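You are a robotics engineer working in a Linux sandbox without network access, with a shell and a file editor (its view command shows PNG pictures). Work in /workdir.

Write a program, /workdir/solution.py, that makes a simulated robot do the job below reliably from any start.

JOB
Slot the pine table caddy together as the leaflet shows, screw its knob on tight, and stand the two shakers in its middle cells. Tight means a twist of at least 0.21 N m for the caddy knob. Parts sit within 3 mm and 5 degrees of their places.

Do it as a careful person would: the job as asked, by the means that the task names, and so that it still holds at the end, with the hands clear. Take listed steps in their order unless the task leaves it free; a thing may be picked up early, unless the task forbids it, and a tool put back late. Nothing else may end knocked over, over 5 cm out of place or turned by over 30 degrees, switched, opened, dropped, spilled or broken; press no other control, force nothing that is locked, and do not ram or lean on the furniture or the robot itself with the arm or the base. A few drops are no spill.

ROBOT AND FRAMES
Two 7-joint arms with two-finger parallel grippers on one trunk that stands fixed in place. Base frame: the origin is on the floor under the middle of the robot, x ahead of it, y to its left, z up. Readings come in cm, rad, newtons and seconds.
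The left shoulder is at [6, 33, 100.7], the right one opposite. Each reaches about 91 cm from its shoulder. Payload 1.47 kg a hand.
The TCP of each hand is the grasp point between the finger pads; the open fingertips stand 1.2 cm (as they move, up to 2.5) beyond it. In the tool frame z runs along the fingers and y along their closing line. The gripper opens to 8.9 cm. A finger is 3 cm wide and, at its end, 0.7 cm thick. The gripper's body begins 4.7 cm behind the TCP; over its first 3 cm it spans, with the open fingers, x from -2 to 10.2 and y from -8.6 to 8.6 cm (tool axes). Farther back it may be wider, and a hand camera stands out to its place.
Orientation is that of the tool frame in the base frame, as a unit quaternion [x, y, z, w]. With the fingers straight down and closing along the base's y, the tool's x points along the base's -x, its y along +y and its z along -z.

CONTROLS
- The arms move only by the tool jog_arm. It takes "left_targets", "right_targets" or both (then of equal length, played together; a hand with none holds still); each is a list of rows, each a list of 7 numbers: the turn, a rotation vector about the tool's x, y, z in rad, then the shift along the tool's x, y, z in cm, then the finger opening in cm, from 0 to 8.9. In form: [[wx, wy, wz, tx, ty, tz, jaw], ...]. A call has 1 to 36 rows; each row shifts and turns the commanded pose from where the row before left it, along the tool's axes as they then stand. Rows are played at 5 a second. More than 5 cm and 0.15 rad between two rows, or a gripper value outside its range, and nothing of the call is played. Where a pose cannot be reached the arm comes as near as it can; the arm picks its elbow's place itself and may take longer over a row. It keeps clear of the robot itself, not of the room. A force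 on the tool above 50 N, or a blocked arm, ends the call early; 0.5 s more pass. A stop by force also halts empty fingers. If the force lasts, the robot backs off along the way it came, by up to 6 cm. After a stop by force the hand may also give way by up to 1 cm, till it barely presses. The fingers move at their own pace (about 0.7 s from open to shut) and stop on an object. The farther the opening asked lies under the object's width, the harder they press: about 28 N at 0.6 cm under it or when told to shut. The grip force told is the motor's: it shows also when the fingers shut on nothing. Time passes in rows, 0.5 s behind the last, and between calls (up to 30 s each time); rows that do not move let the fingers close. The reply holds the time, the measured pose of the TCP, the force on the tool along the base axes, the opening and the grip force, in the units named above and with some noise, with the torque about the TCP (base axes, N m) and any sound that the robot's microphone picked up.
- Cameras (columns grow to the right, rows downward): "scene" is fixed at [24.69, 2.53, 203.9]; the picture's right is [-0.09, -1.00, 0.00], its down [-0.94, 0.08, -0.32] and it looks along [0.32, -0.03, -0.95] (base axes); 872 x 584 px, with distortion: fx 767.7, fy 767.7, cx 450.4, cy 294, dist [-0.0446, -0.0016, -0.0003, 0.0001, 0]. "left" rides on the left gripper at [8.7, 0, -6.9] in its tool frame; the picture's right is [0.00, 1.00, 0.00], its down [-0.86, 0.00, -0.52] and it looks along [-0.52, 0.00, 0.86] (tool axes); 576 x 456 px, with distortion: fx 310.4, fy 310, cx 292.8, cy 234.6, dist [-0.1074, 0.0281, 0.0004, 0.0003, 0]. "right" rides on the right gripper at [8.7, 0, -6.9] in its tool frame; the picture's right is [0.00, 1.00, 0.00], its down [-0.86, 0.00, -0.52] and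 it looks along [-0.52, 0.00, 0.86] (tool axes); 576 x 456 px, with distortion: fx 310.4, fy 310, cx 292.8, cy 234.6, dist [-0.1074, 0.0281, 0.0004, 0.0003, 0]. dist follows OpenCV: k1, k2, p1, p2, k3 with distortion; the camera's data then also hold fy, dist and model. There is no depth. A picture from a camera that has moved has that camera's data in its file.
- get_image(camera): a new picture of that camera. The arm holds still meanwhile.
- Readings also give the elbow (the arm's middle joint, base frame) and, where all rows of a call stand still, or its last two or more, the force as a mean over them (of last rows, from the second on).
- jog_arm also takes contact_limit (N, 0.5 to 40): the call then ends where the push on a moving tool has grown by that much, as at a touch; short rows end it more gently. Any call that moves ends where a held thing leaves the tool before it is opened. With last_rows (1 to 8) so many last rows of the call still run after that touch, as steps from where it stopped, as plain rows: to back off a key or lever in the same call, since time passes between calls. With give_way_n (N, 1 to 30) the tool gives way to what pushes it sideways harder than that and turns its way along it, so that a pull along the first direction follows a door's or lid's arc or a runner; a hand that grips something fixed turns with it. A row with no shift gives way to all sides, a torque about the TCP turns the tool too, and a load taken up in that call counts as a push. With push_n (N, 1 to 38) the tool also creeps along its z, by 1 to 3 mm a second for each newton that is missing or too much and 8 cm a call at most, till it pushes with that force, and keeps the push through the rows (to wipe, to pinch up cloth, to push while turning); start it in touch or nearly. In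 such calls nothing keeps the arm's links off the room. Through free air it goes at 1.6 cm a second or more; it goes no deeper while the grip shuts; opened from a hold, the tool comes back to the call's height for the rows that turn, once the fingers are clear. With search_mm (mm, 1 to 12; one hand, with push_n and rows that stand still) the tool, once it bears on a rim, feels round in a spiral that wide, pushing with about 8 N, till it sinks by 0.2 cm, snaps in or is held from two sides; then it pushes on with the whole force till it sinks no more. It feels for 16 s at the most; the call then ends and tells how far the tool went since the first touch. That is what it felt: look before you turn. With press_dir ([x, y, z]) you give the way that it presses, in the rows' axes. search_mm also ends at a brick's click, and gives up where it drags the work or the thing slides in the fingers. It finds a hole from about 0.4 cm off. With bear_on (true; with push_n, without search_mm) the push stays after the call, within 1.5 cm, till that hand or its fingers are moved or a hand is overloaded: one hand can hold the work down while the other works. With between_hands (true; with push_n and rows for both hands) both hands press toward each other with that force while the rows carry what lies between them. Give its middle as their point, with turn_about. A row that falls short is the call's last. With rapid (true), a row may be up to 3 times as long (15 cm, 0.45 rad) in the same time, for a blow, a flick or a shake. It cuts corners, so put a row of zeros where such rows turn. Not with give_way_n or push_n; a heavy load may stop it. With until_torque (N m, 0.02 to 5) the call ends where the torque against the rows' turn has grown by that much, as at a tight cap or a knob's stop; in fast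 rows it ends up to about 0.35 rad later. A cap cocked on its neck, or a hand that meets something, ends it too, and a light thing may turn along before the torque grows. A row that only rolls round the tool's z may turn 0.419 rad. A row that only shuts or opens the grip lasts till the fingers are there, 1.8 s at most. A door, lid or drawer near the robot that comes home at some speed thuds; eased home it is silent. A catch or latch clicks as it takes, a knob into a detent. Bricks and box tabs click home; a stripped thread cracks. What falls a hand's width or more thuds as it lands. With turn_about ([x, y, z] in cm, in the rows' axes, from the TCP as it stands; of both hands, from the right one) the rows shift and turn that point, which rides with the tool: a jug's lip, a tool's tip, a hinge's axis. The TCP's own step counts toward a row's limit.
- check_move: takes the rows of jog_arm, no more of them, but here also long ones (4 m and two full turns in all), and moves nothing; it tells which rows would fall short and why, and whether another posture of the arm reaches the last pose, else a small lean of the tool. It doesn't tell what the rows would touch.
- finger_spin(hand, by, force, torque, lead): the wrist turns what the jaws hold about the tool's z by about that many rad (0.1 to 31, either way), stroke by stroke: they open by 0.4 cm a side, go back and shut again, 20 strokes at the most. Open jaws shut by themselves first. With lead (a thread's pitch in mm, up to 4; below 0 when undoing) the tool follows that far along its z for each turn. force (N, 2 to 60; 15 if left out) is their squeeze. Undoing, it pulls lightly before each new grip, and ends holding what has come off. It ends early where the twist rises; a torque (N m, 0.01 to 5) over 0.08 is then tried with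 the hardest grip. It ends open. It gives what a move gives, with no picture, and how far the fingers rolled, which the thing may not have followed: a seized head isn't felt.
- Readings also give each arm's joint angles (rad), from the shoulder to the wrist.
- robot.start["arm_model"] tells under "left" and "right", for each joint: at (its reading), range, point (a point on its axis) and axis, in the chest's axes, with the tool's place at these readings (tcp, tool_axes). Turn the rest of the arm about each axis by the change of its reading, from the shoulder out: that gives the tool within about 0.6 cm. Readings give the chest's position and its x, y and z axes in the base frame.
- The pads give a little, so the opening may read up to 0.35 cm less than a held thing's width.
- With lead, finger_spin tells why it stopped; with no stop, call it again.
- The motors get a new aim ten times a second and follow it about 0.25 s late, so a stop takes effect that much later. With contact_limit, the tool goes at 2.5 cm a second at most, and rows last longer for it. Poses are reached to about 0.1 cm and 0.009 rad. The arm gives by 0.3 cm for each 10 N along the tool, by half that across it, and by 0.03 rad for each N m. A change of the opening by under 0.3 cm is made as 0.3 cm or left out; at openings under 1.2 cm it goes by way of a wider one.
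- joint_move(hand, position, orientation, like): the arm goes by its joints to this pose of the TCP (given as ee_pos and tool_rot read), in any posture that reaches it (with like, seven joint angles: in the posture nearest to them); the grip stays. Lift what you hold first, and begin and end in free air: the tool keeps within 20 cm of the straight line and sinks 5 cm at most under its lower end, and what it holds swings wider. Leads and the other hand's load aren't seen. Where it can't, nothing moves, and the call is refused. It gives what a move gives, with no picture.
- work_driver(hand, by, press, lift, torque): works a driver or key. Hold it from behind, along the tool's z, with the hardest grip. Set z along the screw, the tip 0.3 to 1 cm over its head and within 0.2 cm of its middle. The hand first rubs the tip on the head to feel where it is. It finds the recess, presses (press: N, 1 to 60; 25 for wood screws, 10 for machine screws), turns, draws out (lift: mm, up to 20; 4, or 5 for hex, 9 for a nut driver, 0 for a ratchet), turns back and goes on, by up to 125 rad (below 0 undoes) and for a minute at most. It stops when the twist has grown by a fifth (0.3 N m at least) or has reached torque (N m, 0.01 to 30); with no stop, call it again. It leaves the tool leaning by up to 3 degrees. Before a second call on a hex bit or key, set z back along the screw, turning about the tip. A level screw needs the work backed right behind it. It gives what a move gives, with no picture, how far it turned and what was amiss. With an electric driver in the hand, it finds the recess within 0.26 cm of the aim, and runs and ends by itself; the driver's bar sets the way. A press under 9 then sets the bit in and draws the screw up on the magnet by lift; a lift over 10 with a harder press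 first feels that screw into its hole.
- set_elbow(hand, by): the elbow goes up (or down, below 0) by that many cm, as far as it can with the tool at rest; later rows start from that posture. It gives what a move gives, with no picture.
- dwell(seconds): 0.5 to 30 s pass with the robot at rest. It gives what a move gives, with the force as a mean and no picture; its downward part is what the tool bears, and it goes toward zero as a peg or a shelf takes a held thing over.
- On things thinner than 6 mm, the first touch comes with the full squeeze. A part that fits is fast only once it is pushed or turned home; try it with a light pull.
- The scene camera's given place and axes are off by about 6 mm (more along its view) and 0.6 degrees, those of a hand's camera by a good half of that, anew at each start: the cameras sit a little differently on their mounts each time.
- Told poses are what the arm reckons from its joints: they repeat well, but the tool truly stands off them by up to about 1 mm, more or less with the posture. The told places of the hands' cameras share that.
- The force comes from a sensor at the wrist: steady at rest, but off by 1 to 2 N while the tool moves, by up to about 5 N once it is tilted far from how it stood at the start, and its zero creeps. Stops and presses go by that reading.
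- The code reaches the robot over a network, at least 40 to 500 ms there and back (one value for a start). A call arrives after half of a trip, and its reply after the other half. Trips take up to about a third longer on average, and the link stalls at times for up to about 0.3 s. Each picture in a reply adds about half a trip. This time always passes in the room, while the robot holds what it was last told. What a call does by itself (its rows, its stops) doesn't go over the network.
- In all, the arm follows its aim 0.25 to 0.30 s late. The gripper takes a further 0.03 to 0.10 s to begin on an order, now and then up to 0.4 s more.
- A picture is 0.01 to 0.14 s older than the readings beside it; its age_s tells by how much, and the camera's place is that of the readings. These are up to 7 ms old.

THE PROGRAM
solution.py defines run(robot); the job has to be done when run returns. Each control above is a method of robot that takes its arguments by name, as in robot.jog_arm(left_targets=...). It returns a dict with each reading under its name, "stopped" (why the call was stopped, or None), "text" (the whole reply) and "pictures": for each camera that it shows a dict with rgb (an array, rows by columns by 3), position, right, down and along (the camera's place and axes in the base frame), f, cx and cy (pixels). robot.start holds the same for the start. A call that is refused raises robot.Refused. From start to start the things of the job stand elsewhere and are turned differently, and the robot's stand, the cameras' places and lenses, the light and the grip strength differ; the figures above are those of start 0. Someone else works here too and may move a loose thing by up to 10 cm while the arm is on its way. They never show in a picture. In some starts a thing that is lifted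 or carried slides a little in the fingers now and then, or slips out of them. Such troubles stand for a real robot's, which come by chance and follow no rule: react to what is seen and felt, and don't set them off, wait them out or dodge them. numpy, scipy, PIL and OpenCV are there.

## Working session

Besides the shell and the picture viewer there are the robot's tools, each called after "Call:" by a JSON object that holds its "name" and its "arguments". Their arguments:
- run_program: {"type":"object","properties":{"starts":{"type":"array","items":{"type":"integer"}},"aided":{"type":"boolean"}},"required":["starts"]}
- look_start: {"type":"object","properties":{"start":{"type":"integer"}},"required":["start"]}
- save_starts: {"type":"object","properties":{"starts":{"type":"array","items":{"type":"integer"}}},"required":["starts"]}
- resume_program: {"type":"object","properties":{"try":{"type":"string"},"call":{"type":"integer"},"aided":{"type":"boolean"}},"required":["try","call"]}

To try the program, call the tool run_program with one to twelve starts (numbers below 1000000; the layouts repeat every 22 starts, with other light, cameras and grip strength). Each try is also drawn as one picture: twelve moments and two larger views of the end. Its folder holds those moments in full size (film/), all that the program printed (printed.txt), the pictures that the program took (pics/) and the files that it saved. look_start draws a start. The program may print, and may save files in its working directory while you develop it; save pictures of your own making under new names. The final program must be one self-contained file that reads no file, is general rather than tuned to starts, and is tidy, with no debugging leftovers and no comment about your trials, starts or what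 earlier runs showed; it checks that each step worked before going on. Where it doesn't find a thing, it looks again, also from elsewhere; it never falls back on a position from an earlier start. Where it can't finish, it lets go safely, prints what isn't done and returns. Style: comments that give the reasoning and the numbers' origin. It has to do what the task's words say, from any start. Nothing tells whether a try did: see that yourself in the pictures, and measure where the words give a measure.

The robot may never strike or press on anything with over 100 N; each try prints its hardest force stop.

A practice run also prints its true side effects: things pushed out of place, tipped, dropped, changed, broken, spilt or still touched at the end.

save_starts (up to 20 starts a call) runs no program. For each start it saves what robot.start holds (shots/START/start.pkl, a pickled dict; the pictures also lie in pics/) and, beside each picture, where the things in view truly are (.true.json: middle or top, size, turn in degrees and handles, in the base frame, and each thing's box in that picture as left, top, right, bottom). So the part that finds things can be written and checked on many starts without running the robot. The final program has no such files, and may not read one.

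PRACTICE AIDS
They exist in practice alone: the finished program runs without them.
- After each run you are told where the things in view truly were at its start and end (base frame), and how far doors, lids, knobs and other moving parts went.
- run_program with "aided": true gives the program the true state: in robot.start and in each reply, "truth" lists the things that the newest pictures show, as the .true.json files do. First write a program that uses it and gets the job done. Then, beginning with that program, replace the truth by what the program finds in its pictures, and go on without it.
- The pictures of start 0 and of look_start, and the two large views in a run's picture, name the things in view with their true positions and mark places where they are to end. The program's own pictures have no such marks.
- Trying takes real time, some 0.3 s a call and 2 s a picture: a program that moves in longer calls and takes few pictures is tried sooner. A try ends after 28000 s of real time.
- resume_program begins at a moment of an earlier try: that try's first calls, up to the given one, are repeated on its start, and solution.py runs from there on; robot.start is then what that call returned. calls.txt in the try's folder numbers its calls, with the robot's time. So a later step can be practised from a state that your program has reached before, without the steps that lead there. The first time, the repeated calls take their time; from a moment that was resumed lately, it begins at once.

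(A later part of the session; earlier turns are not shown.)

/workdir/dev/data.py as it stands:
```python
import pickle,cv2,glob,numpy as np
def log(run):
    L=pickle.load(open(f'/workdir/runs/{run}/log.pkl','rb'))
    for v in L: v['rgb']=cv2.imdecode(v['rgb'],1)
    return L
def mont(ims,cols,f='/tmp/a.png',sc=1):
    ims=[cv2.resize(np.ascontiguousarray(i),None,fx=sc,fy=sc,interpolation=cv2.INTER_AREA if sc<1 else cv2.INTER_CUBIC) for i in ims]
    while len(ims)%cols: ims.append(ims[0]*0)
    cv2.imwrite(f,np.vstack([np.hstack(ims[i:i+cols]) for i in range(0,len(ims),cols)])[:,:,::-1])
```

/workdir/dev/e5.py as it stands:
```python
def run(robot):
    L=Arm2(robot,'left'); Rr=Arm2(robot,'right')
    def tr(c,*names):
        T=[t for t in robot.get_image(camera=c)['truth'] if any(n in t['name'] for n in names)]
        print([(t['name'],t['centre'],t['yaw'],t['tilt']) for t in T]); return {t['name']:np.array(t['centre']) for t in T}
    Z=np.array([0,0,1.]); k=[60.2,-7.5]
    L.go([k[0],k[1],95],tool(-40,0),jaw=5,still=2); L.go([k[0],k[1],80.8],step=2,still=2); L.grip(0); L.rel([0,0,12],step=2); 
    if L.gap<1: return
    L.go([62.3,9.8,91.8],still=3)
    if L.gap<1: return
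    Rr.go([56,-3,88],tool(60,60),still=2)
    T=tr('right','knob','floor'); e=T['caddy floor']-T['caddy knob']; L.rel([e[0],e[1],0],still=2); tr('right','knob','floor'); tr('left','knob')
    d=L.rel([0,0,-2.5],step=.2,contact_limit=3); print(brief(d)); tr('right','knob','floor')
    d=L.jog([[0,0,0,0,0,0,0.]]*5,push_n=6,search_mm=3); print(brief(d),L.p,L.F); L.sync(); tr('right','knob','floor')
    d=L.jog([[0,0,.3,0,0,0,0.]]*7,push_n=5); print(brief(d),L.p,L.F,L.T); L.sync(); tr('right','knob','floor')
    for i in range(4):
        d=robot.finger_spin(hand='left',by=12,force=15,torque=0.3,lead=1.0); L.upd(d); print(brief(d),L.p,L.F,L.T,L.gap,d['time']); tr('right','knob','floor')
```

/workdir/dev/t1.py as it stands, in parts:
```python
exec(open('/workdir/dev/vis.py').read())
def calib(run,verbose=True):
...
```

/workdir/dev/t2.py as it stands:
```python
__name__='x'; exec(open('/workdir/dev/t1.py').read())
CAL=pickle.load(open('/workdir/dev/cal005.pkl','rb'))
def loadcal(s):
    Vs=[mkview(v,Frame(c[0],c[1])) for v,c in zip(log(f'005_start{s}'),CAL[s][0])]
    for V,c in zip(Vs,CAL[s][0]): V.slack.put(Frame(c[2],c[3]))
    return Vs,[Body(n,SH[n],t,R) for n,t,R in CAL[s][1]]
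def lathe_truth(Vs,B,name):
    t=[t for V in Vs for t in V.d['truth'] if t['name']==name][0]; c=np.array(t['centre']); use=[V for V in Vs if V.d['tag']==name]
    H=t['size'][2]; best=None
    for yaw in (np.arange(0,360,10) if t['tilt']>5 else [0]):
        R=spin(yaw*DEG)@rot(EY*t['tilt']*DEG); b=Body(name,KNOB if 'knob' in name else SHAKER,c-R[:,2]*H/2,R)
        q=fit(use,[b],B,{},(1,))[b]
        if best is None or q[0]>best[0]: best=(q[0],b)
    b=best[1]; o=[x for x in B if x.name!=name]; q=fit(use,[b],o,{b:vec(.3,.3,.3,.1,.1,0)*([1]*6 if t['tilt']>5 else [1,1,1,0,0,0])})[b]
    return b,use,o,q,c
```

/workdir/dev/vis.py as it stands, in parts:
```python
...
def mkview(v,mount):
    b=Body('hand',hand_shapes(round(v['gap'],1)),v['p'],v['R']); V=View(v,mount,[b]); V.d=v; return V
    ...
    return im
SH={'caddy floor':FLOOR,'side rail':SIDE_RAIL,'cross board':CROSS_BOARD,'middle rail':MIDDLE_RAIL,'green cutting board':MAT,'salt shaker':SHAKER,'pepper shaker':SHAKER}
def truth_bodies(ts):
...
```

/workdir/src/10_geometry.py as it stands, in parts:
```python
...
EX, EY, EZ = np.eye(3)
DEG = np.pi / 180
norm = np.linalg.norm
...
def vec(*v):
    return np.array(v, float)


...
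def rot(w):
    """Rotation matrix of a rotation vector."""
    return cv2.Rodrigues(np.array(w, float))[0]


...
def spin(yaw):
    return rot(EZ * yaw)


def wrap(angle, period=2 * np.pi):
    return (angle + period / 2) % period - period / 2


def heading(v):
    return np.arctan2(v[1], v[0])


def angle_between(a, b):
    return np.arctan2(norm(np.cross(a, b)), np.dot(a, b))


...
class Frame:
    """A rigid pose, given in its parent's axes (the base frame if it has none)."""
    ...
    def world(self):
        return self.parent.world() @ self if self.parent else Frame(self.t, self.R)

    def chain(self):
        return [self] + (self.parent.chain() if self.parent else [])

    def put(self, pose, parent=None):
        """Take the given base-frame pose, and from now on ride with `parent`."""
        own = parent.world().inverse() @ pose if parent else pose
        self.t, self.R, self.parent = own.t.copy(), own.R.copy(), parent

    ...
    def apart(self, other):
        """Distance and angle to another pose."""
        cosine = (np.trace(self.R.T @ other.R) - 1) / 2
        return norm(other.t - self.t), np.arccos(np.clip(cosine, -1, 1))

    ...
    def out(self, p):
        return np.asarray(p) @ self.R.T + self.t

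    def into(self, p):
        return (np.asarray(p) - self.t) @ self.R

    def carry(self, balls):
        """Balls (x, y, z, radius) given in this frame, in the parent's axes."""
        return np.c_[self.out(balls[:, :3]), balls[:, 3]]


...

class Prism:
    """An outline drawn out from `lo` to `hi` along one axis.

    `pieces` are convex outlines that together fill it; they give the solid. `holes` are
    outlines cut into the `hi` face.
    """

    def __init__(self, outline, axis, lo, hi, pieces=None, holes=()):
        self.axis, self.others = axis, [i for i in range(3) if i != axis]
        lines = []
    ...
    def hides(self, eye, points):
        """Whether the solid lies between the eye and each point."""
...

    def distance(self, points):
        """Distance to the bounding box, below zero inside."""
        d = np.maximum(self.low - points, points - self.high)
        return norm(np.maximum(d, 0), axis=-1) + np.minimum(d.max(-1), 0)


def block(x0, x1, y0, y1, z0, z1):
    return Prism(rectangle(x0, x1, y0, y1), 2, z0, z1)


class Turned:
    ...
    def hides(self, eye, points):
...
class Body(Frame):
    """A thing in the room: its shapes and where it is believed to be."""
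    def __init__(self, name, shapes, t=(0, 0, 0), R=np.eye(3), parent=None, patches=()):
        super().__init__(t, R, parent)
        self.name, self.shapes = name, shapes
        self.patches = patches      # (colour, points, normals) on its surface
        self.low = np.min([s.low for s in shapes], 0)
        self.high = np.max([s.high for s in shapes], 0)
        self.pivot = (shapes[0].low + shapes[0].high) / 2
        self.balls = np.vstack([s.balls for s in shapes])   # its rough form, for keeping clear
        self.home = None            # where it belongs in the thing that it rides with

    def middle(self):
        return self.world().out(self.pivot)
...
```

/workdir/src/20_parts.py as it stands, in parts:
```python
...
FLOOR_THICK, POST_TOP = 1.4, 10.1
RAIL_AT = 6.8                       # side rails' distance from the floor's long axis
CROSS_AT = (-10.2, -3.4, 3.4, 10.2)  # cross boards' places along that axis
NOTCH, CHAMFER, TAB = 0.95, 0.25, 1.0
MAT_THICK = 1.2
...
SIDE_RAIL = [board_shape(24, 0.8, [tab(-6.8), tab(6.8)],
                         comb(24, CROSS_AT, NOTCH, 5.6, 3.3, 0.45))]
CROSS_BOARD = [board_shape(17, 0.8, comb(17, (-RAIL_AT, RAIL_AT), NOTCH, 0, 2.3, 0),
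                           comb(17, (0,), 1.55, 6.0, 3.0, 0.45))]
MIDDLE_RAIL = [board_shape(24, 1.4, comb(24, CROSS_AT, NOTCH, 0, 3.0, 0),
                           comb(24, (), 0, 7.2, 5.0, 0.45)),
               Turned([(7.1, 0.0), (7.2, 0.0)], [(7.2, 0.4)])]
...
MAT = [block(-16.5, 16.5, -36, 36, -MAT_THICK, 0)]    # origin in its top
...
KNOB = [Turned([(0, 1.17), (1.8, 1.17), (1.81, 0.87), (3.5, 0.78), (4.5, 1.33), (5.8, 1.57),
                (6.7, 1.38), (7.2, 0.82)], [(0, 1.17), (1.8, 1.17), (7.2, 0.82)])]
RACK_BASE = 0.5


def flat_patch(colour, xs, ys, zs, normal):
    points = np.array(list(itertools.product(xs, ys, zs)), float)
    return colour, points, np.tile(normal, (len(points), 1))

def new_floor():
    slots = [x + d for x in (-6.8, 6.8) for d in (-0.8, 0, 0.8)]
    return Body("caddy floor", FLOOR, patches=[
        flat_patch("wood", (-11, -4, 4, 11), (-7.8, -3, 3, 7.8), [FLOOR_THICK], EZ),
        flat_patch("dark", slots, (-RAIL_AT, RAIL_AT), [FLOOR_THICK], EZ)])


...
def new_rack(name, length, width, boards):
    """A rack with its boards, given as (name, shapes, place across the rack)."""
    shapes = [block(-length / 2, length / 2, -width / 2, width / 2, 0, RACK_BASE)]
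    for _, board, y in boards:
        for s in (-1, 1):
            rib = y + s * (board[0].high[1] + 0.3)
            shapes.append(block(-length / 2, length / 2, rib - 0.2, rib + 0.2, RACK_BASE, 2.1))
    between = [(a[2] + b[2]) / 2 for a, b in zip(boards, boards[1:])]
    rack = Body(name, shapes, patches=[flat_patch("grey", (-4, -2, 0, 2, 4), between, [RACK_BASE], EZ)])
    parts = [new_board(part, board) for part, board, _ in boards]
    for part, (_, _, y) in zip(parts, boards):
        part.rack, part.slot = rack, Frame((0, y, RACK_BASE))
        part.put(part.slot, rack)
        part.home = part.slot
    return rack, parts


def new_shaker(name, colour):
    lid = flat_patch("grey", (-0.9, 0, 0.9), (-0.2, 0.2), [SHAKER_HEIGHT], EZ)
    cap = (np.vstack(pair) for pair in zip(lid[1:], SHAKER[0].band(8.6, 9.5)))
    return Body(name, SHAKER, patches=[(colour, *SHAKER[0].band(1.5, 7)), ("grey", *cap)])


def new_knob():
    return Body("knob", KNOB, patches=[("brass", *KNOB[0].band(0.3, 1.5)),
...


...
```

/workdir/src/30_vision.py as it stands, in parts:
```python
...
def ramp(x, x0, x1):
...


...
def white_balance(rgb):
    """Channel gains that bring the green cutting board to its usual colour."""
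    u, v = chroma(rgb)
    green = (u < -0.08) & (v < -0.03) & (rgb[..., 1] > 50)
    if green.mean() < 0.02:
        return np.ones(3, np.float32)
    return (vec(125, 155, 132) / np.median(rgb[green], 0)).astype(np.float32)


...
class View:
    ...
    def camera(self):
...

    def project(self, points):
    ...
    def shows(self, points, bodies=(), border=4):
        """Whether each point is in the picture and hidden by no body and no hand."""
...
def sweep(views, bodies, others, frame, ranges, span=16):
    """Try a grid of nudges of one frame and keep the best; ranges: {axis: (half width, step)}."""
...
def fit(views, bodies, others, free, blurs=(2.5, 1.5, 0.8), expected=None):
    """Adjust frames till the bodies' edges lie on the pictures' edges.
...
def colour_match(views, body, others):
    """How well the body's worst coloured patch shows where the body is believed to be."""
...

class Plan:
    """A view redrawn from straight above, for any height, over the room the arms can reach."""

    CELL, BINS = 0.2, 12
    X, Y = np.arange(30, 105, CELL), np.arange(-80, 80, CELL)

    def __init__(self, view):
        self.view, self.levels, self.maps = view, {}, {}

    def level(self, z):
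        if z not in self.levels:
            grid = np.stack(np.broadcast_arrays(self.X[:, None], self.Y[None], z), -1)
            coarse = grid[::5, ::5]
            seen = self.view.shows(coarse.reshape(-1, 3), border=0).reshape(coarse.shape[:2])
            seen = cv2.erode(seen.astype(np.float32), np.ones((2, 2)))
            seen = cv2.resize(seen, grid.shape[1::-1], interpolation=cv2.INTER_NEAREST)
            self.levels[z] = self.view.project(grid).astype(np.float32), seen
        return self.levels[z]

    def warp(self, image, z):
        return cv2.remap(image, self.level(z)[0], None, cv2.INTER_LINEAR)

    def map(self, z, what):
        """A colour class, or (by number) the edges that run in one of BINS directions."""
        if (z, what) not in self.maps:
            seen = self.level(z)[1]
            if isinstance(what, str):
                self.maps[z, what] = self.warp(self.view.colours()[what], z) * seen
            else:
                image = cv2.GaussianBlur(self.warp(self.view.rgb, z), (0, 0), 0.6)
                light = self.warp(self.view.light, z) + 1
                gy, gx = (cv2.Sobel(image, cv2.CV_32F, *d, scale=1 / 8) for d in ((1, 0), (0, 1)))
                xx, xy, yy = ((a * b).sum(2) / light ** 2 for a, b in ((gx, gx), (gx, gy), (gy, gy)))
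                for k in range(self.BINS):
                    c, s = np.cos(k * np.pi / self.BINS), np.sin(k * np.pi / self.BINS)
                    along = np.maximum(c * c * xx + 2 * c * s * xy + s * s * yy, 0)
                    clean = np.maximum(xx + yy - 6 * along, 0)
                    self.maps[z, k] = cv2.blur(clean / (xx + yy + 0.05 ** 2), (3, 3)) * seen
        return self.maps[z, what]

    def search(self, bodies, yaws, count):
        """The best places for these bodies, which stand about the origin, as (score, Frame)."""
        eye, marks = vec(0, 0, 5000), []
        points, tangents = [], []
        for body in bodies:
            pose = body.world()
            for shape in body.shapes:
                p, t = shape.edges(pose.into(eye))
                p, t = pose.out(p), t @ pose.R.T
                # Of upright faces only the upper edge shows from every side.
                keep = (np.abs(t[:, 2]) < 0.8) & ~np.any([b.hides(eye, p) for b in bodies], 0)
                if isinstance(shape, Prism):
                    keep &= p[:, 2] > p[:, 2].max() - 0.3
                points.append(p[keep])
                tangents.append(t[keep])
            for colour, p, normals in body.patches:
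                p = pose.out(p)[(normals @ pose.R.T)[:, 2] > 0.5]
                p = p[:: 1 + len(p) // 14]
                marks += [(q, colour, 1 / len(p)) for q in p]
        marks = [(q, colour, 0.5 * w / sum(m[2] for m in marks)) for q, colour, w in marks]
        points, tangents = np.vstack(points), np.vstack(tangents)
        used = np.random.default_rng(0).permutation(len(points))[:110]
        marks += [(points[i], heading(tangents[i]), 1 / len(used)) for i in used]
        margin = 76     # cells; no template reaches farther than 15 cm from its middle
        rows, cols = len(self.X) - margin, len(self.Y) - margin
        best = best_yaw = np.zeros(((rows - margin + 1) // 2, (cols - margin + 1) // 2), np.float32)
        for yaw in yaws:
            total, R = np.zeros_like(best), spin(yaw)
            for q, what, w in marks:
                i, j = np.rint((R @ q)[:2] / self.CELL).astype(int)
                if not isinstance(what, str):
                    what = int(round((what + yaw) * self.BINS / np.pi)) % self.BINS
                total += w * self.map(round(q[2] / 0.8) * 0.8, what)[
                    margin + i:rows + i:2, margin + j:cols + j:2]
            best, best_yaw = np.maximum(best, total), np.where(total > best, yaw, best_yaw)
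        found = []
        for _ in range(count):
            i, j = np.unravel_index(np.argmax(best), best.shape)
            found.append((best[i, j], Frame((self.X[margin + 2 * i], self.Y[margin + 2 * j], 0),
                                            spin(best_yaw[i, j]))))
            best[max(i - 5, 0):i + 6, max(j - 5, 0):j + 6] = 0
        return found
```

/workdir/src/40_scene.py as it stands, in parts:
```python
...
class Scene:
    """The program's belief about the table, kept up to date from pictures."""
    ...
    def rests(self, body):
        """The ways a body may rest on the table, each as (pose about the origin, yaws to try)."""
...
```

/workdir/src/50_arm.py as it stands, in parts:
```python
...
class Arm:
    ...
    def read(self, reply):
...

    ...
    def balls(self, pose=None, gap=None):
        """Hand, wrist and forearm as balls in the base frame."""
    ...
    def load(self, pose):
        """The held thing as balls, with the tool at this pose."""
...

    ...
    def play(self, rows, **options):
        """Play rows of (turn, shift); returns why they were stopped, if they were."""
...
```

```bash
cd /workdir; cat > dev/t4.py <<'E'
__name__='x'; exec(open('/workdir/dev/t2.py').read())
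ims=[]
for s,name in ((5,'pepper shaker'),(11,'pepper shaker'),(17,'pepper shaker'),(9,'caddy knob'),(17,'caddy knob'),(21,'caddy knob')):
    Vs,B=loadcal(s); T={t['name']:t for V in Vs for t in V.d['truth']}
    S=Scene(); m=[b for b in B if 'green' in b.name][0]; S.mat.put(m); S.known=B
    b=S.knob if 'knob' in name else S.shakers[1]; c=np.array(T[name]['centre'])
    print(s,name,c)
    for k,V in enumerate(Vs[:2]):
        P=Plan(V)
        for rest,yaws in S.rests(b):
            b.put(rest); hits=P.search([b],yaws,8)
            print('  ',k,' '.join('%s%.2f'%('*' if norm(p.t[:2]-c[:2])<2 else '',q) for q,p in hits))
        if V.shows(c[None],border=20)[0]:
            u=V.project(c).astype(int); im=np.pad(V.rgb,((50,50),(50,50),(0,0)))[u[1]:u[1]+100,u[0]:u[0]+100].astype('u1'); ims.append(im)
mont(ims,6,'/tmp/a.png',2.4)
E
time python dev/t4.py
```

```text
5 pepper shaker [55.1 -0.9 79.5]
   0 0.81 0.73 0.73 *0.73 0.71 0.67 0.66 0.66
   0 0.89 0.76 0.72 0.71 0.70 *0.69 0.68 0.67
   0 0.79 *0.77 0.74 0.73 0.71 0.70 0.69 0.69
   1 0.77 0.76 0.75 0.73 0.69 0.68 0.67 0.66
   1 0.80 0.75 0.75 0.74 0.73 0.72 0.68 0.67
   1 0.77 0.75 0.72 0.71 0.69 0.68 0.67 0.67
11 pepper shaker [ 63.9 -32.4  78.3]
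   0 0.76 0.73 0.71 0.69 0.67 0.67 0.65 0.65
   0 0.76 0.74 0.72 0.71 0.71 0.70 0.68 0.65
   0 0.79 0.77 0.73 0.72 0.71 0.71 0.71 0.70
   1 0.84 0.76 *0.69 0.69 0.68 0.68 0.68 0.67
   1 0.84 0.76 0.75 0.75 *0.72 0.71 0.71 0.70
   1 0.76 0.76 0.75 0.74 0.71 0.71 0.71 0.70
17 pepper shaker [ 77.  -33.1  78.3]
   0 0.74 0.73 0.72 0.70 0.66 0.66 0.64 0.63
   0 0.79 0.74 0.71 0.71 0.71 0.69 0.65 0.64
   0 0.74 0.70 0.70 0.69 0.68 0.67 0.65 0.65
   1 0.75 0.74 0.72 0.72 0.68 0.67 *0.66 0.65
   1 0.77 0.74 0.74 0.73 0.71 *0.71 0.70 0.69
   1 0.73 0.71 0.69 0.68 0.67 0.67 0.66 0.64
9 caddy knob [58.2 26.  76.1]
   0 0.60 *0.56 0.51 0.49 0.49 0.49 0.47 0.47
   0 0.63 0.60 0.57 *0.56 0.54 0.52 0.52 0.52
   0 *0.90 0.57 0.48 0.48 0.47 0.46 0.46 0.46
   1 0.50 0.46 0.44 0.41 0.38 0.35 0.35 0.35
   1 0.47 0.47 0.46 0.42 0.42 0.37 0.36 0.33
   1 *0.65 0.45 0.43 0.42 0.38 0.38 0.38 0.38
17 caddy knob [58.3 19.7 76.1]
   0 0.60 *0.55 0.55 0.48 0.48 0.47 0.46 0.43
   0 0.59 0.56 *0.54 0.50 0.49 0.49 0.48 *0.45
   0 *0.80 0.54 0.48 0.48 0.47 0.46 0.46 0.44
   1 0.63 0.61 0.56 0.55 0.51 0.49 0.45 0.43
   1 0.60 0.59 0.56 0.55 0.53 0.48 0.48 0.41
   1 *0.66 0.46 0.46 0.45 0.44 0.42 0.41 0.41
21 caddy knob [ 53.  -20.   76.1]
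   0 0.70 0.59 0.55 0.54 0.54 0.51 0.51 0.49
   0 0.75 0.59 0.59 0.54 0.53 0.52 0.52 0.48
   0 0.55 0.54 0.50 0.50 0.49 0.47 0.47 0.46
   1 0.61 0.61 0.60 0.57 0.56 0.52 0.49 0.46
   1 0.68 0.65 0.58 0.58 0.55 0.52 0.49 0.49
   1 *0.86 0.57 0.49 0.48 0.46 0.45 0.45 0.45
real	0m19.905s
user	0m19.462s
sys	0m1.195s
```

View /tmp/a.png

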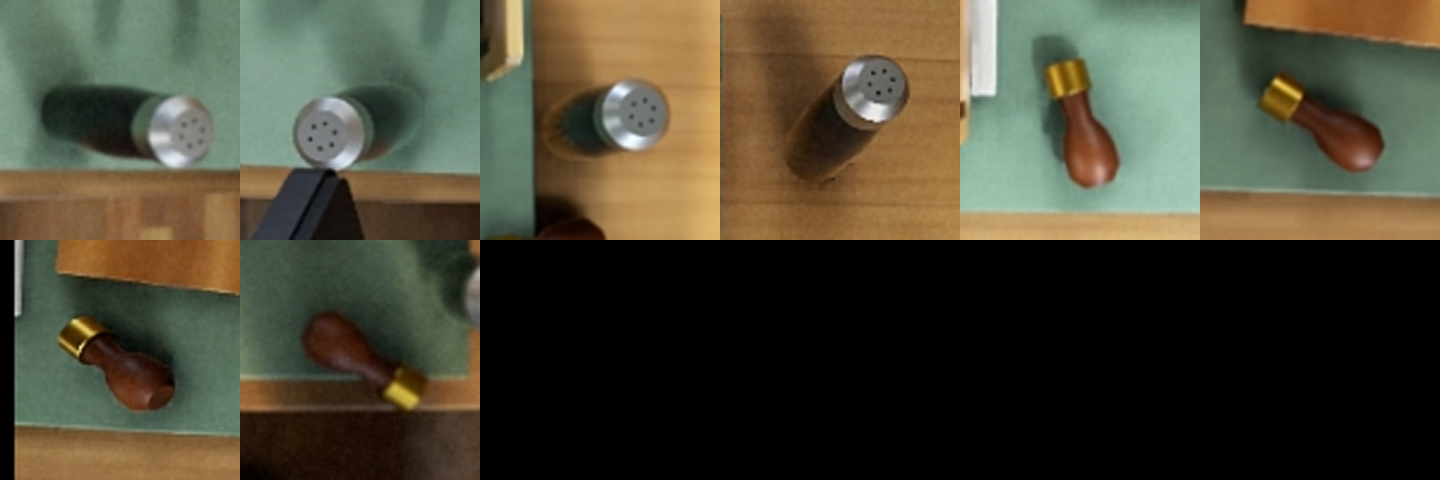

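```bash
cd /workdir; python - <<'E'
import re
s=open('src/30_vision.py').read()
i=s.index('class Plan:')
s=s[:i]+'''class Plan:
    """A view redrawn from straight above, for any height, over the room the arms can reach."""

    CELL, BINS = 0.2, 12
    X, Y = np.arange(30, 105, CELL), np.arange(-80, 80, CELL)
    MARGIN = 76     # cells; no template reaches farther than 15 cm from its middle

    def __init__(self, view):
        self.view, self.levels, self.maps = view, {}, {}

    def level(self, z):
        """For each cell at this height: its pixel, and whether the picture shows it."""
        if z not in self.levels:
            grid = np.stack(np.broadcast_arrays(self.X[2::5, None], self.Y[None, 2::5], z), -1)
            seen = self.view.shows(grid.reshape(-1, 3), border=0).reshape(grid.shape[:2])
            uv, seen = (cv2.resize(m.astype(np.float32), None, fx=5, fy=5)
                        for m in (self.view.project(grid), seen))
            self.levels[z] = uv, seen > 0.9
        return self.levels[z]

    def warp(self, image, z):
        return cv2.remap(image, self.level(z)[0], None, cv2.INTER_LINEAR)

    def map(self, z, what):
        """A colour class, or (by number) the edges that run in one of BINS directions; 0 to 255."""
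        if (z, what) not in self.maps:
            if isinstance(what, str):
                made = {what: self.warp(self.view.colours()[what], z)}
            else:
                image = cv2.GaussianBlur(self.warp(self.view.rgb, z), (0, 0), 0.6)
                light = (self.warp(self.view.light, z) + 1) ** 2
                gy, gx = (cv2.Sobel(image, cv2.CV_32F, *d, scale=1 / 8) for d in ((1, 0), (0, 1)))
                xx, xy, yy = ((a * b) @ np.ones(3, np.float32) / light
                              for a, b in ((gx, gx), (gx, gy), (gy, gy)))
                made, energy = {}, xx + yy
                for k in range(self.BINS):
                    c, s = (float(f(k * np.pi / self.BINS)) for f in (np.cos, np.sin))
                    along = np.maximum(c * c * xx + 2 * c * s * xy + s * s * yy, 0)
                    made[k] = cv2.blur(np.maximum(energy - 6 * along, 0) / (energy + 0.05 ** 2), (3, 3))
            for key, values in made.items():
                self.maps[z, key] = (255 * values * self.level(z)[1]).astype(np.uint8)
        return self.maps[z, what]

    def search(self, marks, yaws, count):
        """The best places for a template, as (score, Frame)."""
        m = self.MARGIN
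        rows, cols = len(self.X) - m, len(self.Y) - m
        best = best_yaw = np.zeros(((rows - m + 1) // 2, (cols - m + 1) // 2), np.float32)
        for yaw in yaws:
            total, R = np.zeros_like(best), spin(yaw)
            for point, what, weight in marks:
                i, j = np.rint((R @ point)[:2] / self.CELL).astype(int)
                if not isinstance(what, str):
                    what = int(round((what + yaw) * self.BINS / np.pi)) % self.BINS
                total += np.float32(weight / 255) * self.map(round(point[2] * 2) / 2, what)[
                    m + i:rows + i:2, m + j:cols + j:2]
            best, best_yaw = np.maximum(best, total), np.where(total > best, yaw, best_yaw)
        found = []
        for _ in range(count):
            i, j = np.unravel_index(np.argmax(best), best.shape)
            place = Frame((self.X[m + 2 * i], self.Y[m + 2 * j], 0), spin(best_yaw[i, j]))
            found.append((best[i, j], place))
            best[max(i - 5, 0):i + 6, max(j - 5, 0):j + 6] = 0
        return found


def template(bodies):
    """How bodies that stand about the origin look from above, as marks (point, what, weight):
    `what` is a colour or an edge's direction. Edges weigh 1 in all, colours 0.4."""
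    eye, colours, points, tangents = vec(0, 0, 5000), [], [], []
    for body in bodies:
        pose = body.world()
        for shape in body.shapes:
            p, t = shape.edges(pose.into(eye))
            p, t = pose.out(p), t @ pose.R.T
            keep = (np.abs(t[:, 2]) < 0.8) & ~np.any([b.hides(eye, p) for b in bodies], 0)
            if isinstance(shape, Prism) and abs(pose.R[2]).max() > 0.999:
                keep &= p[:, 2] > p[:, 2].max() - 0.3   # only a face's upper edge always shows
            points.append(p[keep])
            tangents.append(t[keep])
        for colour, p, normals in body.patches:
            p = pose.out(p)[(normals @ pose.R.T)[:, 2] > 0.5]
            p = p[:: 1 + len(p) // 14]
            colours += [(q, colour, 1 / len(p)) for q in p]
    total = sum(weight for _, _, weight in colours)
    points, tangents = np.vstack(points), np.vstack(tangents)
    used = np.random.default_rng(0).permutation(len(points))[:110]
    return ([(q, colour, 0.4 * weight / total) for q, colour, weight in colours]
            + [(points[i], heading(tangents[i]), 1 / len(used)) for i in used])
'''
open('src/30_vision.py','w').write(s)

s=open('src/10_geometry.py').read()
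s=s.replace('''        self.home = None            # where it belongs in the thing that it rides with
''','''        self.home = None            # where it belongs in the thing that it rides with
        self.play = np.zeros(6)     # how far it can move about there
''')
s=s.replace('''    def distance(self, points):
        points = self.world().into(points)
        return np.min([s.distance(points) for s in self.shapes], 0)
''','''    def distance(self, points):
        """Distance to the body; beyond 8 cm only that to its bounding box."""
        points = self.world().into(points)
        distance = box_distance(self, points)
        near = distance < 8
        if near.any():
            distance[near] = np.min([s.distance(points[near]) for s in self.shapes], 0)
        return distance
''')
s=s.replace('''        """Distance to the bounding box, below zero inside."""
        d = np.maximum(self.low - points, points - self.high)
        return norm(np.maximum(d, 0), axis=-1) + np.minimum(d.max(-1), 0)
''','''        return box_distance(self, points)
''')
s=s.replace('''class Prism:
''','''def box_distance(box, points):
    """Distance to a thing's bounding box, below zero inside."""
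    d = np.maximum(box.low - points, points - box.high)
    return norm(np.maximum(d, 0), axis=-1) + np.minimum(d.max(-1), 0)


class Prism:
''')
open('src/10_geometry.py','w').write(s)
s=open('src/20_parts.py').read()
s=s.replace('''        part.rack, part.slot = rack, Frame((0, y, RACK_BASE))
        part.put(part.slot, rack)
        part.home = part.slot
''','''        part.home, part.play = Frame((0, y, RACK_BASE)), RACK_PLAY
        part.put(part.home, rack)
''')
s=s.replace('''RACK_BASE = 0.5
''','''RACK_BASE = 0.5

# Play as standard deviations (cm, rad): slots are 1.5 to 2 mm wider than the boards.
RACK_PLAY = vec(0.15, 0.05, 0.02, 1 * DEG, 0.1 * DEG, 0.3 * DEG)
JOINT_PLAY = vec(0.04, 0.04, 0.02, 0.7 * DEG, 0.1 * DEG, 0.2 * DEG)
''')
open('src/20_parts.py','w').write(s)
E
cat > src/40_scene.py <<'E'


# ---------------------------------------------------------------- what is where

# How far a fit may move things, as standard deviations (cm, rad).
UPRIGHT = vec(0.5, 0.5, 0.15, 0, 0, 3 * DEG)
LOOSE = vec(0.5, 0.5, 0.5, 6 * DEG, 6 * DEG, 6 * DEG)
ARM_ERROR = vec(0.05, 0.05, 0.05, 0.001, 0.001, 0.001)
MOUNT_ERROR = vec(0.5, 0.5, 0.5, 0.01, 0.01, 0.01)
SHOWN = 0.3     # things that are there score 0.4 to 0.8 in a picture, look-alikes under 0.25


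def is_turned(body):
    return isinstance(body.shapes[0], Turned)


def lean(body):
    return angle_between(body.world().R[:, 2], EZ)


def stands(body):
    return lean(body) < 25 * DEG


def lying(body, height):
    """A turned body on its side about the origin, its top toward x, on a face at this height.
    The knob's bulb is thicker than its foot; a shaker's cap is thinner than its glass."""
    tilt, middle = (86, 1.42) if body.shapes is KNOB else (92, 1.9)
    R = rot(EY * tilt * DEG)
    return Frame(EZ * (height + middle) - R @ body.pivot, R)


class Scene:
    """The program's belief about the table, kept up to date from pictures."""

    def __init__(self):
        self.mat = Body("cutting board", MAT)
        # The leaflet stands just behind the cutting board; the hands stay out of that room.
        self.backdrop = Body("leaflet", [block(18.5, 60, -45, 45, -2, 26)], parent=self.mat)
        self.floor = new_floor()
        self.long_rack, long_boards = new_rack("long rack", 19, 15.6, [
            ("side rail", SIDE_RAIL, -6), ("side rail", SIDE_RAIL, 0), ("middle rail", MIDDLE_RAIL, 6)])
        self.short_rack, self.cross_boards = new_rack("short rack", 11, 19.2, [
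            ("cross board", CROSS_BOARD, y) for y in (7.8, 2.6, -2.6, -7.8)])
        self.side_rails, self.middle_rail = long_boards[:2], long_boards[2]
        self.boards = long_boards + self.cross_boards
        self.knob = new_knob()
        self.shakers = [new_shaker("salt shaker", "white"), new_shaker("pepper shaker", "dark")]
        self.known = []     # the bodies that have been found
        self.scores = {}    # for the last fit: {body: (agreement of its edges, points seen)}

    def top(self):
        """Height of the cutting board's top."""
        return self.mat.t[2]

    def support(self, point):
        """Height of what is under a point: the cutting board or the table."""
        on_mat = (np.abs(self.mat.into(point)) < self.mat.high)[:2].all()
        return self.top() - (0 if on_mat else MAT_THICK)

    def family(self, body):
        """A body and all that rides with it."""
        return [b for b in dict.fromkeys([body, *self.boards, self.knob, *self.shakers])
                if body in b.chain()]

    def besides(self, bodies):
        return [b for b in self.known if b not in bodies]

    def forget(self, body):
        self.known = self.besides(self.family(body))

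    def clearance(self, balls, ignore=()):
        """The least room between these balls and the table or anything on it."""
        points, radii = balls[:, :3], balls[:, 3]
        gaps = [points[:, 2] - self.top() + MAT_THICK] if self.mat not in ignore else []
        gaps += [body.distance(points) for body in [*self.besides(ignore), self.backdrop]]
        return (np.min(gaps, 0) - radii).min(initial=np.inf)

    # -- fitting

    def settle(self, body, views, wide=1.0):
        """Fit a body and what rides with it to the views; returns how well it shows (0 to 1)."""
        group = self.family(body)
        others = self.besides(group)
        if stands(body) and not body.tipped:
            turn = {} if is_turned(body) else {5: (3 * DEG, 0.75 * DEG)}
            lift = {2: (0.6 * wide, 0.2)} if is_turned(body) else {}
            sweep(views, group, others, body, {0: (wide, 0.125), 1: (wide, 0.125), **lift, **turn}, 24)
            free = UPRIGHT * [1, 1, 3 if is_turned(body) else 1, 1, 1, 1]
        else:
            sweep(views, group, others, body, {k: (wide, 0.125) for k in range(3)}, 24)
            sweep(views, group, others, body, {0: (0.4, 0.2), 1: (0.4, 0.2), 3: (15 * DEG, 3 * DEG),
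                                               4: (15 * DEG, 3 * DEG)})
            free = LOOSE
        self.adjust(views, group, {body: free})
        return self.judge(group, views)

    def adjust(self, views, bodies, free, blurs=(2, 1.2, 0.8)):
        """Fit the bodies to the views; those that ride with another keep within their play."""
        riders = [b for b in bodies if b.home]
        self.scores = fit(views, bodies, self.known, {**{b: b.play for b in riders}, **free}, blurs,
                          {b: b.home for b in riders if b not in free})

    def judge(self, bodies, views):
        """One figure for the edges (of the last fit) and the colours of some bodies."""
        seen = sum(self.scores[b][1] for b in bodies)
        edges = sum(self.scores[b][0] * self.scores[b][1] for b in bodies) / (seen + 10)
        shown = [b for b in bodies if self.scores[b][1] > 0.1 * seen] or bodies
        return edges * ramp(np.mean([colour_match(views, b, self.known) for b in shown]), 0.15, 0.6)

    def calibrate(self, views):
        """Find the cameras' mounting errors: all views have to show the same rigid things."""
        roots = [self.mat, self.floor, self.long_rack, self.short_rack]
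        bodies = sum(map(self.family, roots), [])
        for view in views:
            sweep([view], bodies, [], view.slack, {2: (1.2, 0.3), 3: (0.05, 0.005), 4: (0.05, 0.005)}, 24)
            fit([view], bodies, [], {view.slack: 2 * MOUNT_ERROR}, (3, 1.5))
        free = {**{v.mount: MOUNT_ERROR for v in views}, **{v.slack: ARM_ERROR for v in views},
                **{b: UPRIGHT * [1, 1, 4, 1, 1, 1] for b in roots}}
        self.adjust(views, bodies, free, (1.5,))
        for view in views:
            view.slack.put(Frame())
        self.adjust(views, bodies, free)
        return self.judge(bodies[1:], views)

    # -- searching

    def find_mat(self, views):
        """The green rectangle; the height at which it has its true size is its height."""
        green = np.any([Plan(view).map(75.0, "green") > 127 for view in views], 0)
        mask = cv2.morphologyEx(green.astype(np.uint8), cv2.MORPH_OPEN, np.ones((3, 3)))
        # Things that stand on the board cut its green into pieces, so join these first.
        _, labels, stats, _ = cv2.connectedComponentsWithStats(cv2.dilate(mask, np.ones((15, 15))))
        if len(stats) < 2:
            return False
        i, j = np.nonzero(mask * (labels == 1 + np.argmax(stats[1:, cv2.CC_STAT_AREA])))
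        corners = cv2.boxPoints(cv2.minAreaRect(np.c_[Plan.X[i], Plan.Y[j]].astype(np.float32)))
        short, long = sorted([corners[1] - corners[0], corners[2] - corners[1]], key=norm)
        scale = norm(short) / 33
        if not (0.8 < scale < 1.25 and abs(norm(long) - 72) < 12):
            return False
        eye = np.mean([v.camera().t for v in views], 0)
        self.mat.put(Frame(eye + (np.r_[corners.mean(0), 75.0] - eye) / scale,
                           spin(wrap(heading(short), np.pi))))
        self.known = [self.mat]
        sweep(views, [self.mat], [], self.mat, {1: (2, 0.2), 2: (2.4, 0.2)})
        # The cameras aren't calibrated yet, so each view may be off by their mounting error.
        free = {self.mat: UPRIGHT * [4, 4, 20, 1, 1, 1], **{v.slack: MOUNT_ERROR for v in views}}
        return fit(views, [self.mat], [], free, (5, 3, 2, 1))[self.mat][0] > SHOWN

    def rests(self, body):
        """The ways a body may rest on the table, each as (pose about the origin, yaws to try)."""
        top = self.top()
        if not is_turned(body):
            period = np.pi if body is not self.long_rack else 2 * np.pi
            return [(Frame(EZ * top), np.arange(0, period, 4 * DEG))]
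        upright = [(Frame(EZ * z), [0.0]) for z in (top, top - MAT_THICK)]
        return upright + [(lying(body, top - MAT_THICK / 2), np.arange(0, 2 * np.pi, 10 * DEG))]

    def possible(self, body):
        """Whether the body would be on the table near the cutting board, and in nothing else."""
        x, y, _ = self.mat.into(body.middle())
        points = body.world().out(np.vstack([p for _, p, _ in body.patches] + [body.pivot]))
        others = self.besides([self.mat, *self.family(body)])
        floats = stands(body) and abs(body.world().t[2] - self.support(body.middle())) > 0.8
        return (-24 < x < 19 and abs(y) < 62 and not floats
                and all(b.distance(points).min() > -0.5 for b in others))

    def find(self, body, plans, checks=()):
        """Search plans for a body. The best few places are fitted, also to the views `checks`."""
        body.home, hits, tried = None, [], []
        self.forget(body)
        for rest, yaws in self.rests(body):
            body.put(rest)
            marks = template(self.family(body))
            hits += [(score, place @ rest) for plan in plans for score, place in plan.search(marks, yaws, 12)]
        for _, pose in sorted(hits, key=lambda hit: -hit[0]):
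            body.put(pose)
            new = all(np.greater(pose.apart(other), (1.0, 20 * DEG)).any() for _, other in tried)
            if new and self.possible(body):
                score = self.settle(body, [*(plan.view for plan in plans), *checks], 0.6)
                tried.append((score, body.world()))
                if len(tried) == 10 or score > 0.6:
                    break
        score, pose = max(tried, key=lambda t: t[0], default=(0, None))
        if score < SHOWN:
            return 0.0
        body.put(pose)
        self.known += self.family(body)
        return score
E
sed -i 's/        self.play = np.zeros(6)     # how far it can move about there/&\n        self.tipped = False         # whether it may rest at a slant/' src/10_geometry.py
cat > dev/t3.py <<'E'
exec(open('/workdir/dev/vis.py').read())
CAL=pickle.load(open('/workdir/dev/cal005.pkl','rb'))
for s in [int(a) for a in sys.argv[1:]] or CAL:
    L=log(f'005_start{s}'); m={'left':Frame(),'right':Frame()}; Vs=[mkview(v,m[v['hand']]) for v in L[:10]]
    T={}
    for v in L:
        for t in v['truth']: T[t['name']]=t
    S=Scene(); t0=time.time(); out=[s,S.find_mat(Vs[:2])]
    def rep(b,n,q):
        t=T.get(n); 
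        return '%s q%.2f %s'%(n.split()[0]+n.split()[1][0],q,(b.middle()-t['centre'])[:2].round(1) if t else '?')+(' lean%.0f/%d'%(lean(b)/DEG,t['tilt']) if is_turned(b) else '')
    out.append((S.mat.middle()-T['green cutting board']['centre']).round(1))
    P=[Plan(v) for v in Vs[:2]]
    for b,n in ((S.floor,'caddy floor'),(S.long_rack,'long board rack'),(S.short_rack,'short board rack')):
        out.append(rep(b,n,S.find(b,P)))
    t1=time.time()
    out.append('cal %.2f'%S.calibrate(Vs)); out+=[(m[h].t-CAL[s][0][i][0]).round(2) for h,i in (('left',0),('right',1))]; out.append((S.mat.middle()-T['green cutting board']['centre']).round(2))
    t2=time.time(); P=[Plan(v) for v in Vs[:2]]
    for b,n in ((S.shakers[0],'salt shaker'),(S.shakers[1],'pepper shaker'),(S.knob,'caddy knob')):
        out.append(rep(b,n,S.find(b,P,Vs[2:4]+Vs[6:8])))
    print(*out,'%.0f+%.0f+%.0fs'%(t1-t0,t2-t1,time.time()-t2),flush=True)
E
(OMP_NUM_THREADS=1 python dev/t3.py 0 1 2 5 9 > /tmp/o1 2>&1 &  OMP_NUM_THREADS=1 python dev/t3.py 11 17 18 21 > /tmp/o2 2>&1; wait); cat /tmp/o1 /tmp/o2
```

```text
0 True [ 0.1  0.2 -0. ] caddyf q0.85 [0.1 0.1] longb q0.69 [0.1 0.2] shortb q0.71 [ 0. -0.] cal 0.77 [0.03 0.03 0.03] [-0.03  0.   -0.01] [ 0.01  0.03 -0.15] salts q0.51 [15.2 -4. ] lean88/0 peppers q0.00 [-5.3 70. ] lean98/0 caddyk q0.56 [0. 0.] lean73/101 5+5+7s
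1 True [1.5 0.4 0.3] caddyf q0.57 [1.4 0.4] longb q0.59 [1.3 0.4] shortb q0.64 [ 1.2 -0.3] cal 0.69 [-0.01  0.    0.05] [ 0.02 -0.01  0.05] [ 0.09  0.01 -0.2 ] salts q0.42 [11.3 -3.3] lean78/0 peppers q0.75 [0.1 0.1] lean93/92 caddyk q0.55 [0.1 0. ] lean86/87 6+4+6s
2 True [-0.1  0.1  0.5] caddyf q0.78 [-0.   0.1] longb q0.71 [0.1 0.1] shortb q0.67 [-0.2  0. ] cal 0.69 [ 0.03 -0.01  0.04] [ 0.   -0.    0.05] [-0.   -0.06 -0.07] salts q0.43 [ 4.1 32. ] lean84/0 peppers q0.69 [ 0.  -0.1] lean0/0 caddyk q0.66 [-0.  -0.1] lean101/100 4+4+5s
5 True [-0.2  0.5 -0.1] caddyf q0.45 [-0.1  0.5] longb q0.67 [-0.2 -0.2] shortb q0.58 [-0.3  0.5] cal 0.75 [-0.01  0.02  0.02] [-0.02 -0.    0.03] [-0.02 -0.   -0.17] salts q0.71 [-0. -0.] lean0/0 peppers q0.00 [ 15.1 -16.5] lean80/0 caddyk q0.74 [0.1 0.1] lean88/86 6+4+6s
9 True [-0.3  0.1 -0.5] caddyf q0.77 [-0.4 -0.2] longb q0.70 [-0.2 -0.3] shortb q0.63 [-0.5  0.1] cal 0.71 [-0.02  0.03  0.01] [ 0.01 -0.03 -0.01] [-0.14 -0.   -0.16] salts q0.47 [ 14.5 -27.6] lean74/0 peppers q0.66 [-0.2  0. ] lean0/0 caddyk q0.75 [-0.2  0.1] lean87/86 4+4+6s
11 True [-0.2  0.1 -0.2] caddyf q0.83 [-0.1  0.1] longb q0.63 [-0.2  0.1] shortb q0.75 [-0.2  0.1] cal 0.72 [-0.01 -0.01  0.09] [ 0.   -0.03  0.1 ] [ 0.   -0.06 -0.2 ] salts q0.52 [13.1 -6.3] lean86/0 peppers q0.32 [ 3.5 66.1] lean106/0 caddyk q0.57 [-0. -0.] lean83/101 6+4+9s
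17 True [-0.  -1.1  0.2] caddyf q0.40 [-0.1 -0.6] longb q0.64 [-0.1 -0.5] shortb q0.68 [-0.1 -1. ] cal 0.75 [ 0.02  0.03 -0.06] [-0.04  0.05 -0.08] [-0.14  0.05  0.01] salts q0.48 [ 13.  -16.7] lean86/0 peppers q0.00 [-4.  71.9] lean90/0 caddyk q0.71 [-0.1  0.1] lean86/86 4+5+10s
18 True [-0.5 -0.7  0.2] caddyf q0.60 [-0.3 -0.5] longb q0.70 [-0.7 -0.5] shortb q0.66 [-0.4 -0.6] cal 0.73 [-0.01  0.01  0.05] [-0.01 -0.01  0.03] [ 0.03  0.01 -0.16] salts q0.79 [ 0. -0.] lean0/0 peppers q0.63 [ 0.1 -0.1] lean0/0 caddyk q0.67 [ 0.1 -0. ] lean87/86 3+4+4s
21 True [0.3 0.2 0.1] caddyf q0.77 [0.3 0.1] longb q0.71 [0.2 0.2] shortb q0.71 [0.2 0. ] cal 0.71 [-0.02 -0.05  0.06] [-0.01 -0.04  0.1 ] [ 0.12  0.03 -0.02] salts q0.50 [12.4 42.4] lean93/0 peppers q0.00 [13.6  4.8] lean91/0 caddyk q0.59 [0.1 0. ] lean86/85 4+4+8s
```

```bash
cd /workdir; python - <<'E'
s=open('src/40_scene.py').read()
i=s.index('    def possible(self, body):')
s=s[:i]+'''    def possible(self, body):
        """Whether the body would be on the table near the cutting board, and in nothing else."""
        pose = body.world()
        x, y, _ = self.mat.into(body.middle())
        floats = stands(body) and abs(pose.t[2] - self.support(body.middle())) > 0.8
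        solid = np.vstack([body.balls, np.r_[body.pivot, 0.7]])
        return (-24 < x < 19 and abs(y) < 62 and not floats
                and self.clearance(pose.carry(solid), [self.mat, *self.family(body)]) > -0.9)

    def find(self, body, plans, checks=()):
        """Search plans for a body. The best few places are fitted, also to the views `checks`."""
        before, views = body.world(), [*(plan.view for plan in plans), *checks]
        body.home, queue, best = None, [], (SHOWN, None)
        self.forget(body)
        for rest, yaws in self.rests(body):
            body.put(rest)
            marks, places = template(self.family(body)), []
            hits = [hit for plan in plans for hit in plan.search(marks, yaws, 12)]
            for _, place in sorted(hits, key=lambda hit: -hit[0]):
                body.put(place @ rest)
                new = all(np.greater(place.apart(p), (1.0, 20 * DEG)).any() for p in places)
                if new and len(places) < 4 and self.possible(body):
                    queue.append((len(places), body.world()))
                    places.append(place)
        for _, pose in sorted(queue, key=lambda entry: entry[0]):
            body.put(pose)
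            score = self.settle(body, views, 0.6)
            if score > best[0] and self.possible(body):
                best = score, body.world()
            if best[0] > 0.6:
                break
        body.put(best[1] or before)
        self.known += self.family(body) if best[1] else []
        return best[0] if best[1] else 0.0
'''
s=s.replace('''        self.adjust(views, bodies, free)
        return self.judge(bodies[1:], views)''','''        self.adjust(views, bodies, free)
        self.mat.t[2] = self.floor.t[2]     # the floor's edges are the sharper ones
        return self.judge(bodies[1:], views)''')
open('src/40_scene.py','w').write(s)
E
(OMP_NUM_THREADS=1 python dev/t3.py 0 1 2 5 9 > /tmp/o1 2>&1 &  OMP_NUM_THREADS=1 python dev/t3.py 11 17 18 21 > /tmp/o2 2>&1; wait); cat /tmp/o1 /tmp/o2 | cut -d' ' -f1,18-
```

```text
0 q0.71 [ 0. -0.] cal 0.77 [0.03 0.03 0.03] [-0.03  0.   -0.01] [0.01 0.03 0.03] salts q0.80 [-0.  0.] lean0/0 peppers q0.00 [-70.2  37.5] lean0/0 caddyk q0.58 [-0.  0.] lean71/101 4+4+7s
1 -0.3] cal 0.69 [-0.01  0.    0.06] [ 0.02 -0.01  0.05] [ 0.1   0.01 -0.01] salts q0.73 [ 0. -0.] lean0/0 peppers q0.74 [0.1 0.1] lean93/92 caddyk q0.54 [0.1 0. ] lean86/87 4+4+4s
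2 shortb q0.67 [-0.2  0. ] cal 0.69 [ 0.03 -0.01  0.04] [ 0.   -0.    0.05] [-0.   -0.06  0.06] salts q0.79 [ 0.  -0.1] lean0/0 peppers q0.65 [ 0.  -0.1] lean0/0 caddyk q0.65 [-0.  -0.1] lean101/100 3+4+5s
5  0.5] cal 0.59 [-0.07  0.06  0.04] [-0.11 -0.02  0.05] [ -0.01   0.14 -72.6 ] salts q0.00 [-70.4  -3.3] lean0/0 peppers q0.00 [-55.1   0.9] lean0/0 caddyk q0.00 [-51.9  30.1] lean0/86 5+4+8s
9  0.1] cal 0.71 [-0.02  0.03  0.01] [ 0.01 -0.03 -0.01] [-0.14 -0.    0.01] salts q0.73 [-0.1  0. ] lean0/0 peppers q0.64 [-0.2  0. ] lean0/0 caddyk q0.76 [-0.2  0.1] lean87/86 3+4+4s
11 q0.75 [-0.2  0.1] cal 0.72 [-0.01 -0.01  0.09] [ 0.   -0.03  0.1 ] [ 0.   -0.06 -0.06] salts q0.77 [0.1 0. ] lean0/0 peppers q0.63 [ 0.1 -0.3] lean0/0 caddyk q0.56 [-0.1 -0. ] lean84/101 4+4+4s
17 [-0.1 -1. ] cal 0.75 [ 0.02  0.03 -0.06] [-0.04  0.05 -0.08] [-0.14  0.05  0.15] salts q0.80 [-0.1 -0. ] lean0/0 peppers q0.59 [ 0.2 -0.2] lean0/0 caddyk q0.71 [-0.1  0.1] lean86/86 4+4+5s
18 -0.6] cal 0.73 [-0.01  0.01  0.05] [-0.01 -0.01  0.03] [0.03 0.01 0.01] salts q0.80 [ 0. -0.] lean0/0 peppers q0.60 [ 0.1 -0.1] lean0/0 caddyk q0.66 [ 0.1 -0. ] lean87/86 4+4+4s
21 ] cal 0.71 [-0.02 -0.05  0.06] [-0.01 -0.04  0.1 ] [0.12 0.03 0.13] salts q0.77 [0.  0.1] lean0/0 peppers q0.59 [-0.  -0.2] lean0/0 caddyk q0.58 [0.1 0. ] lean86/85 3+4+6s
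```

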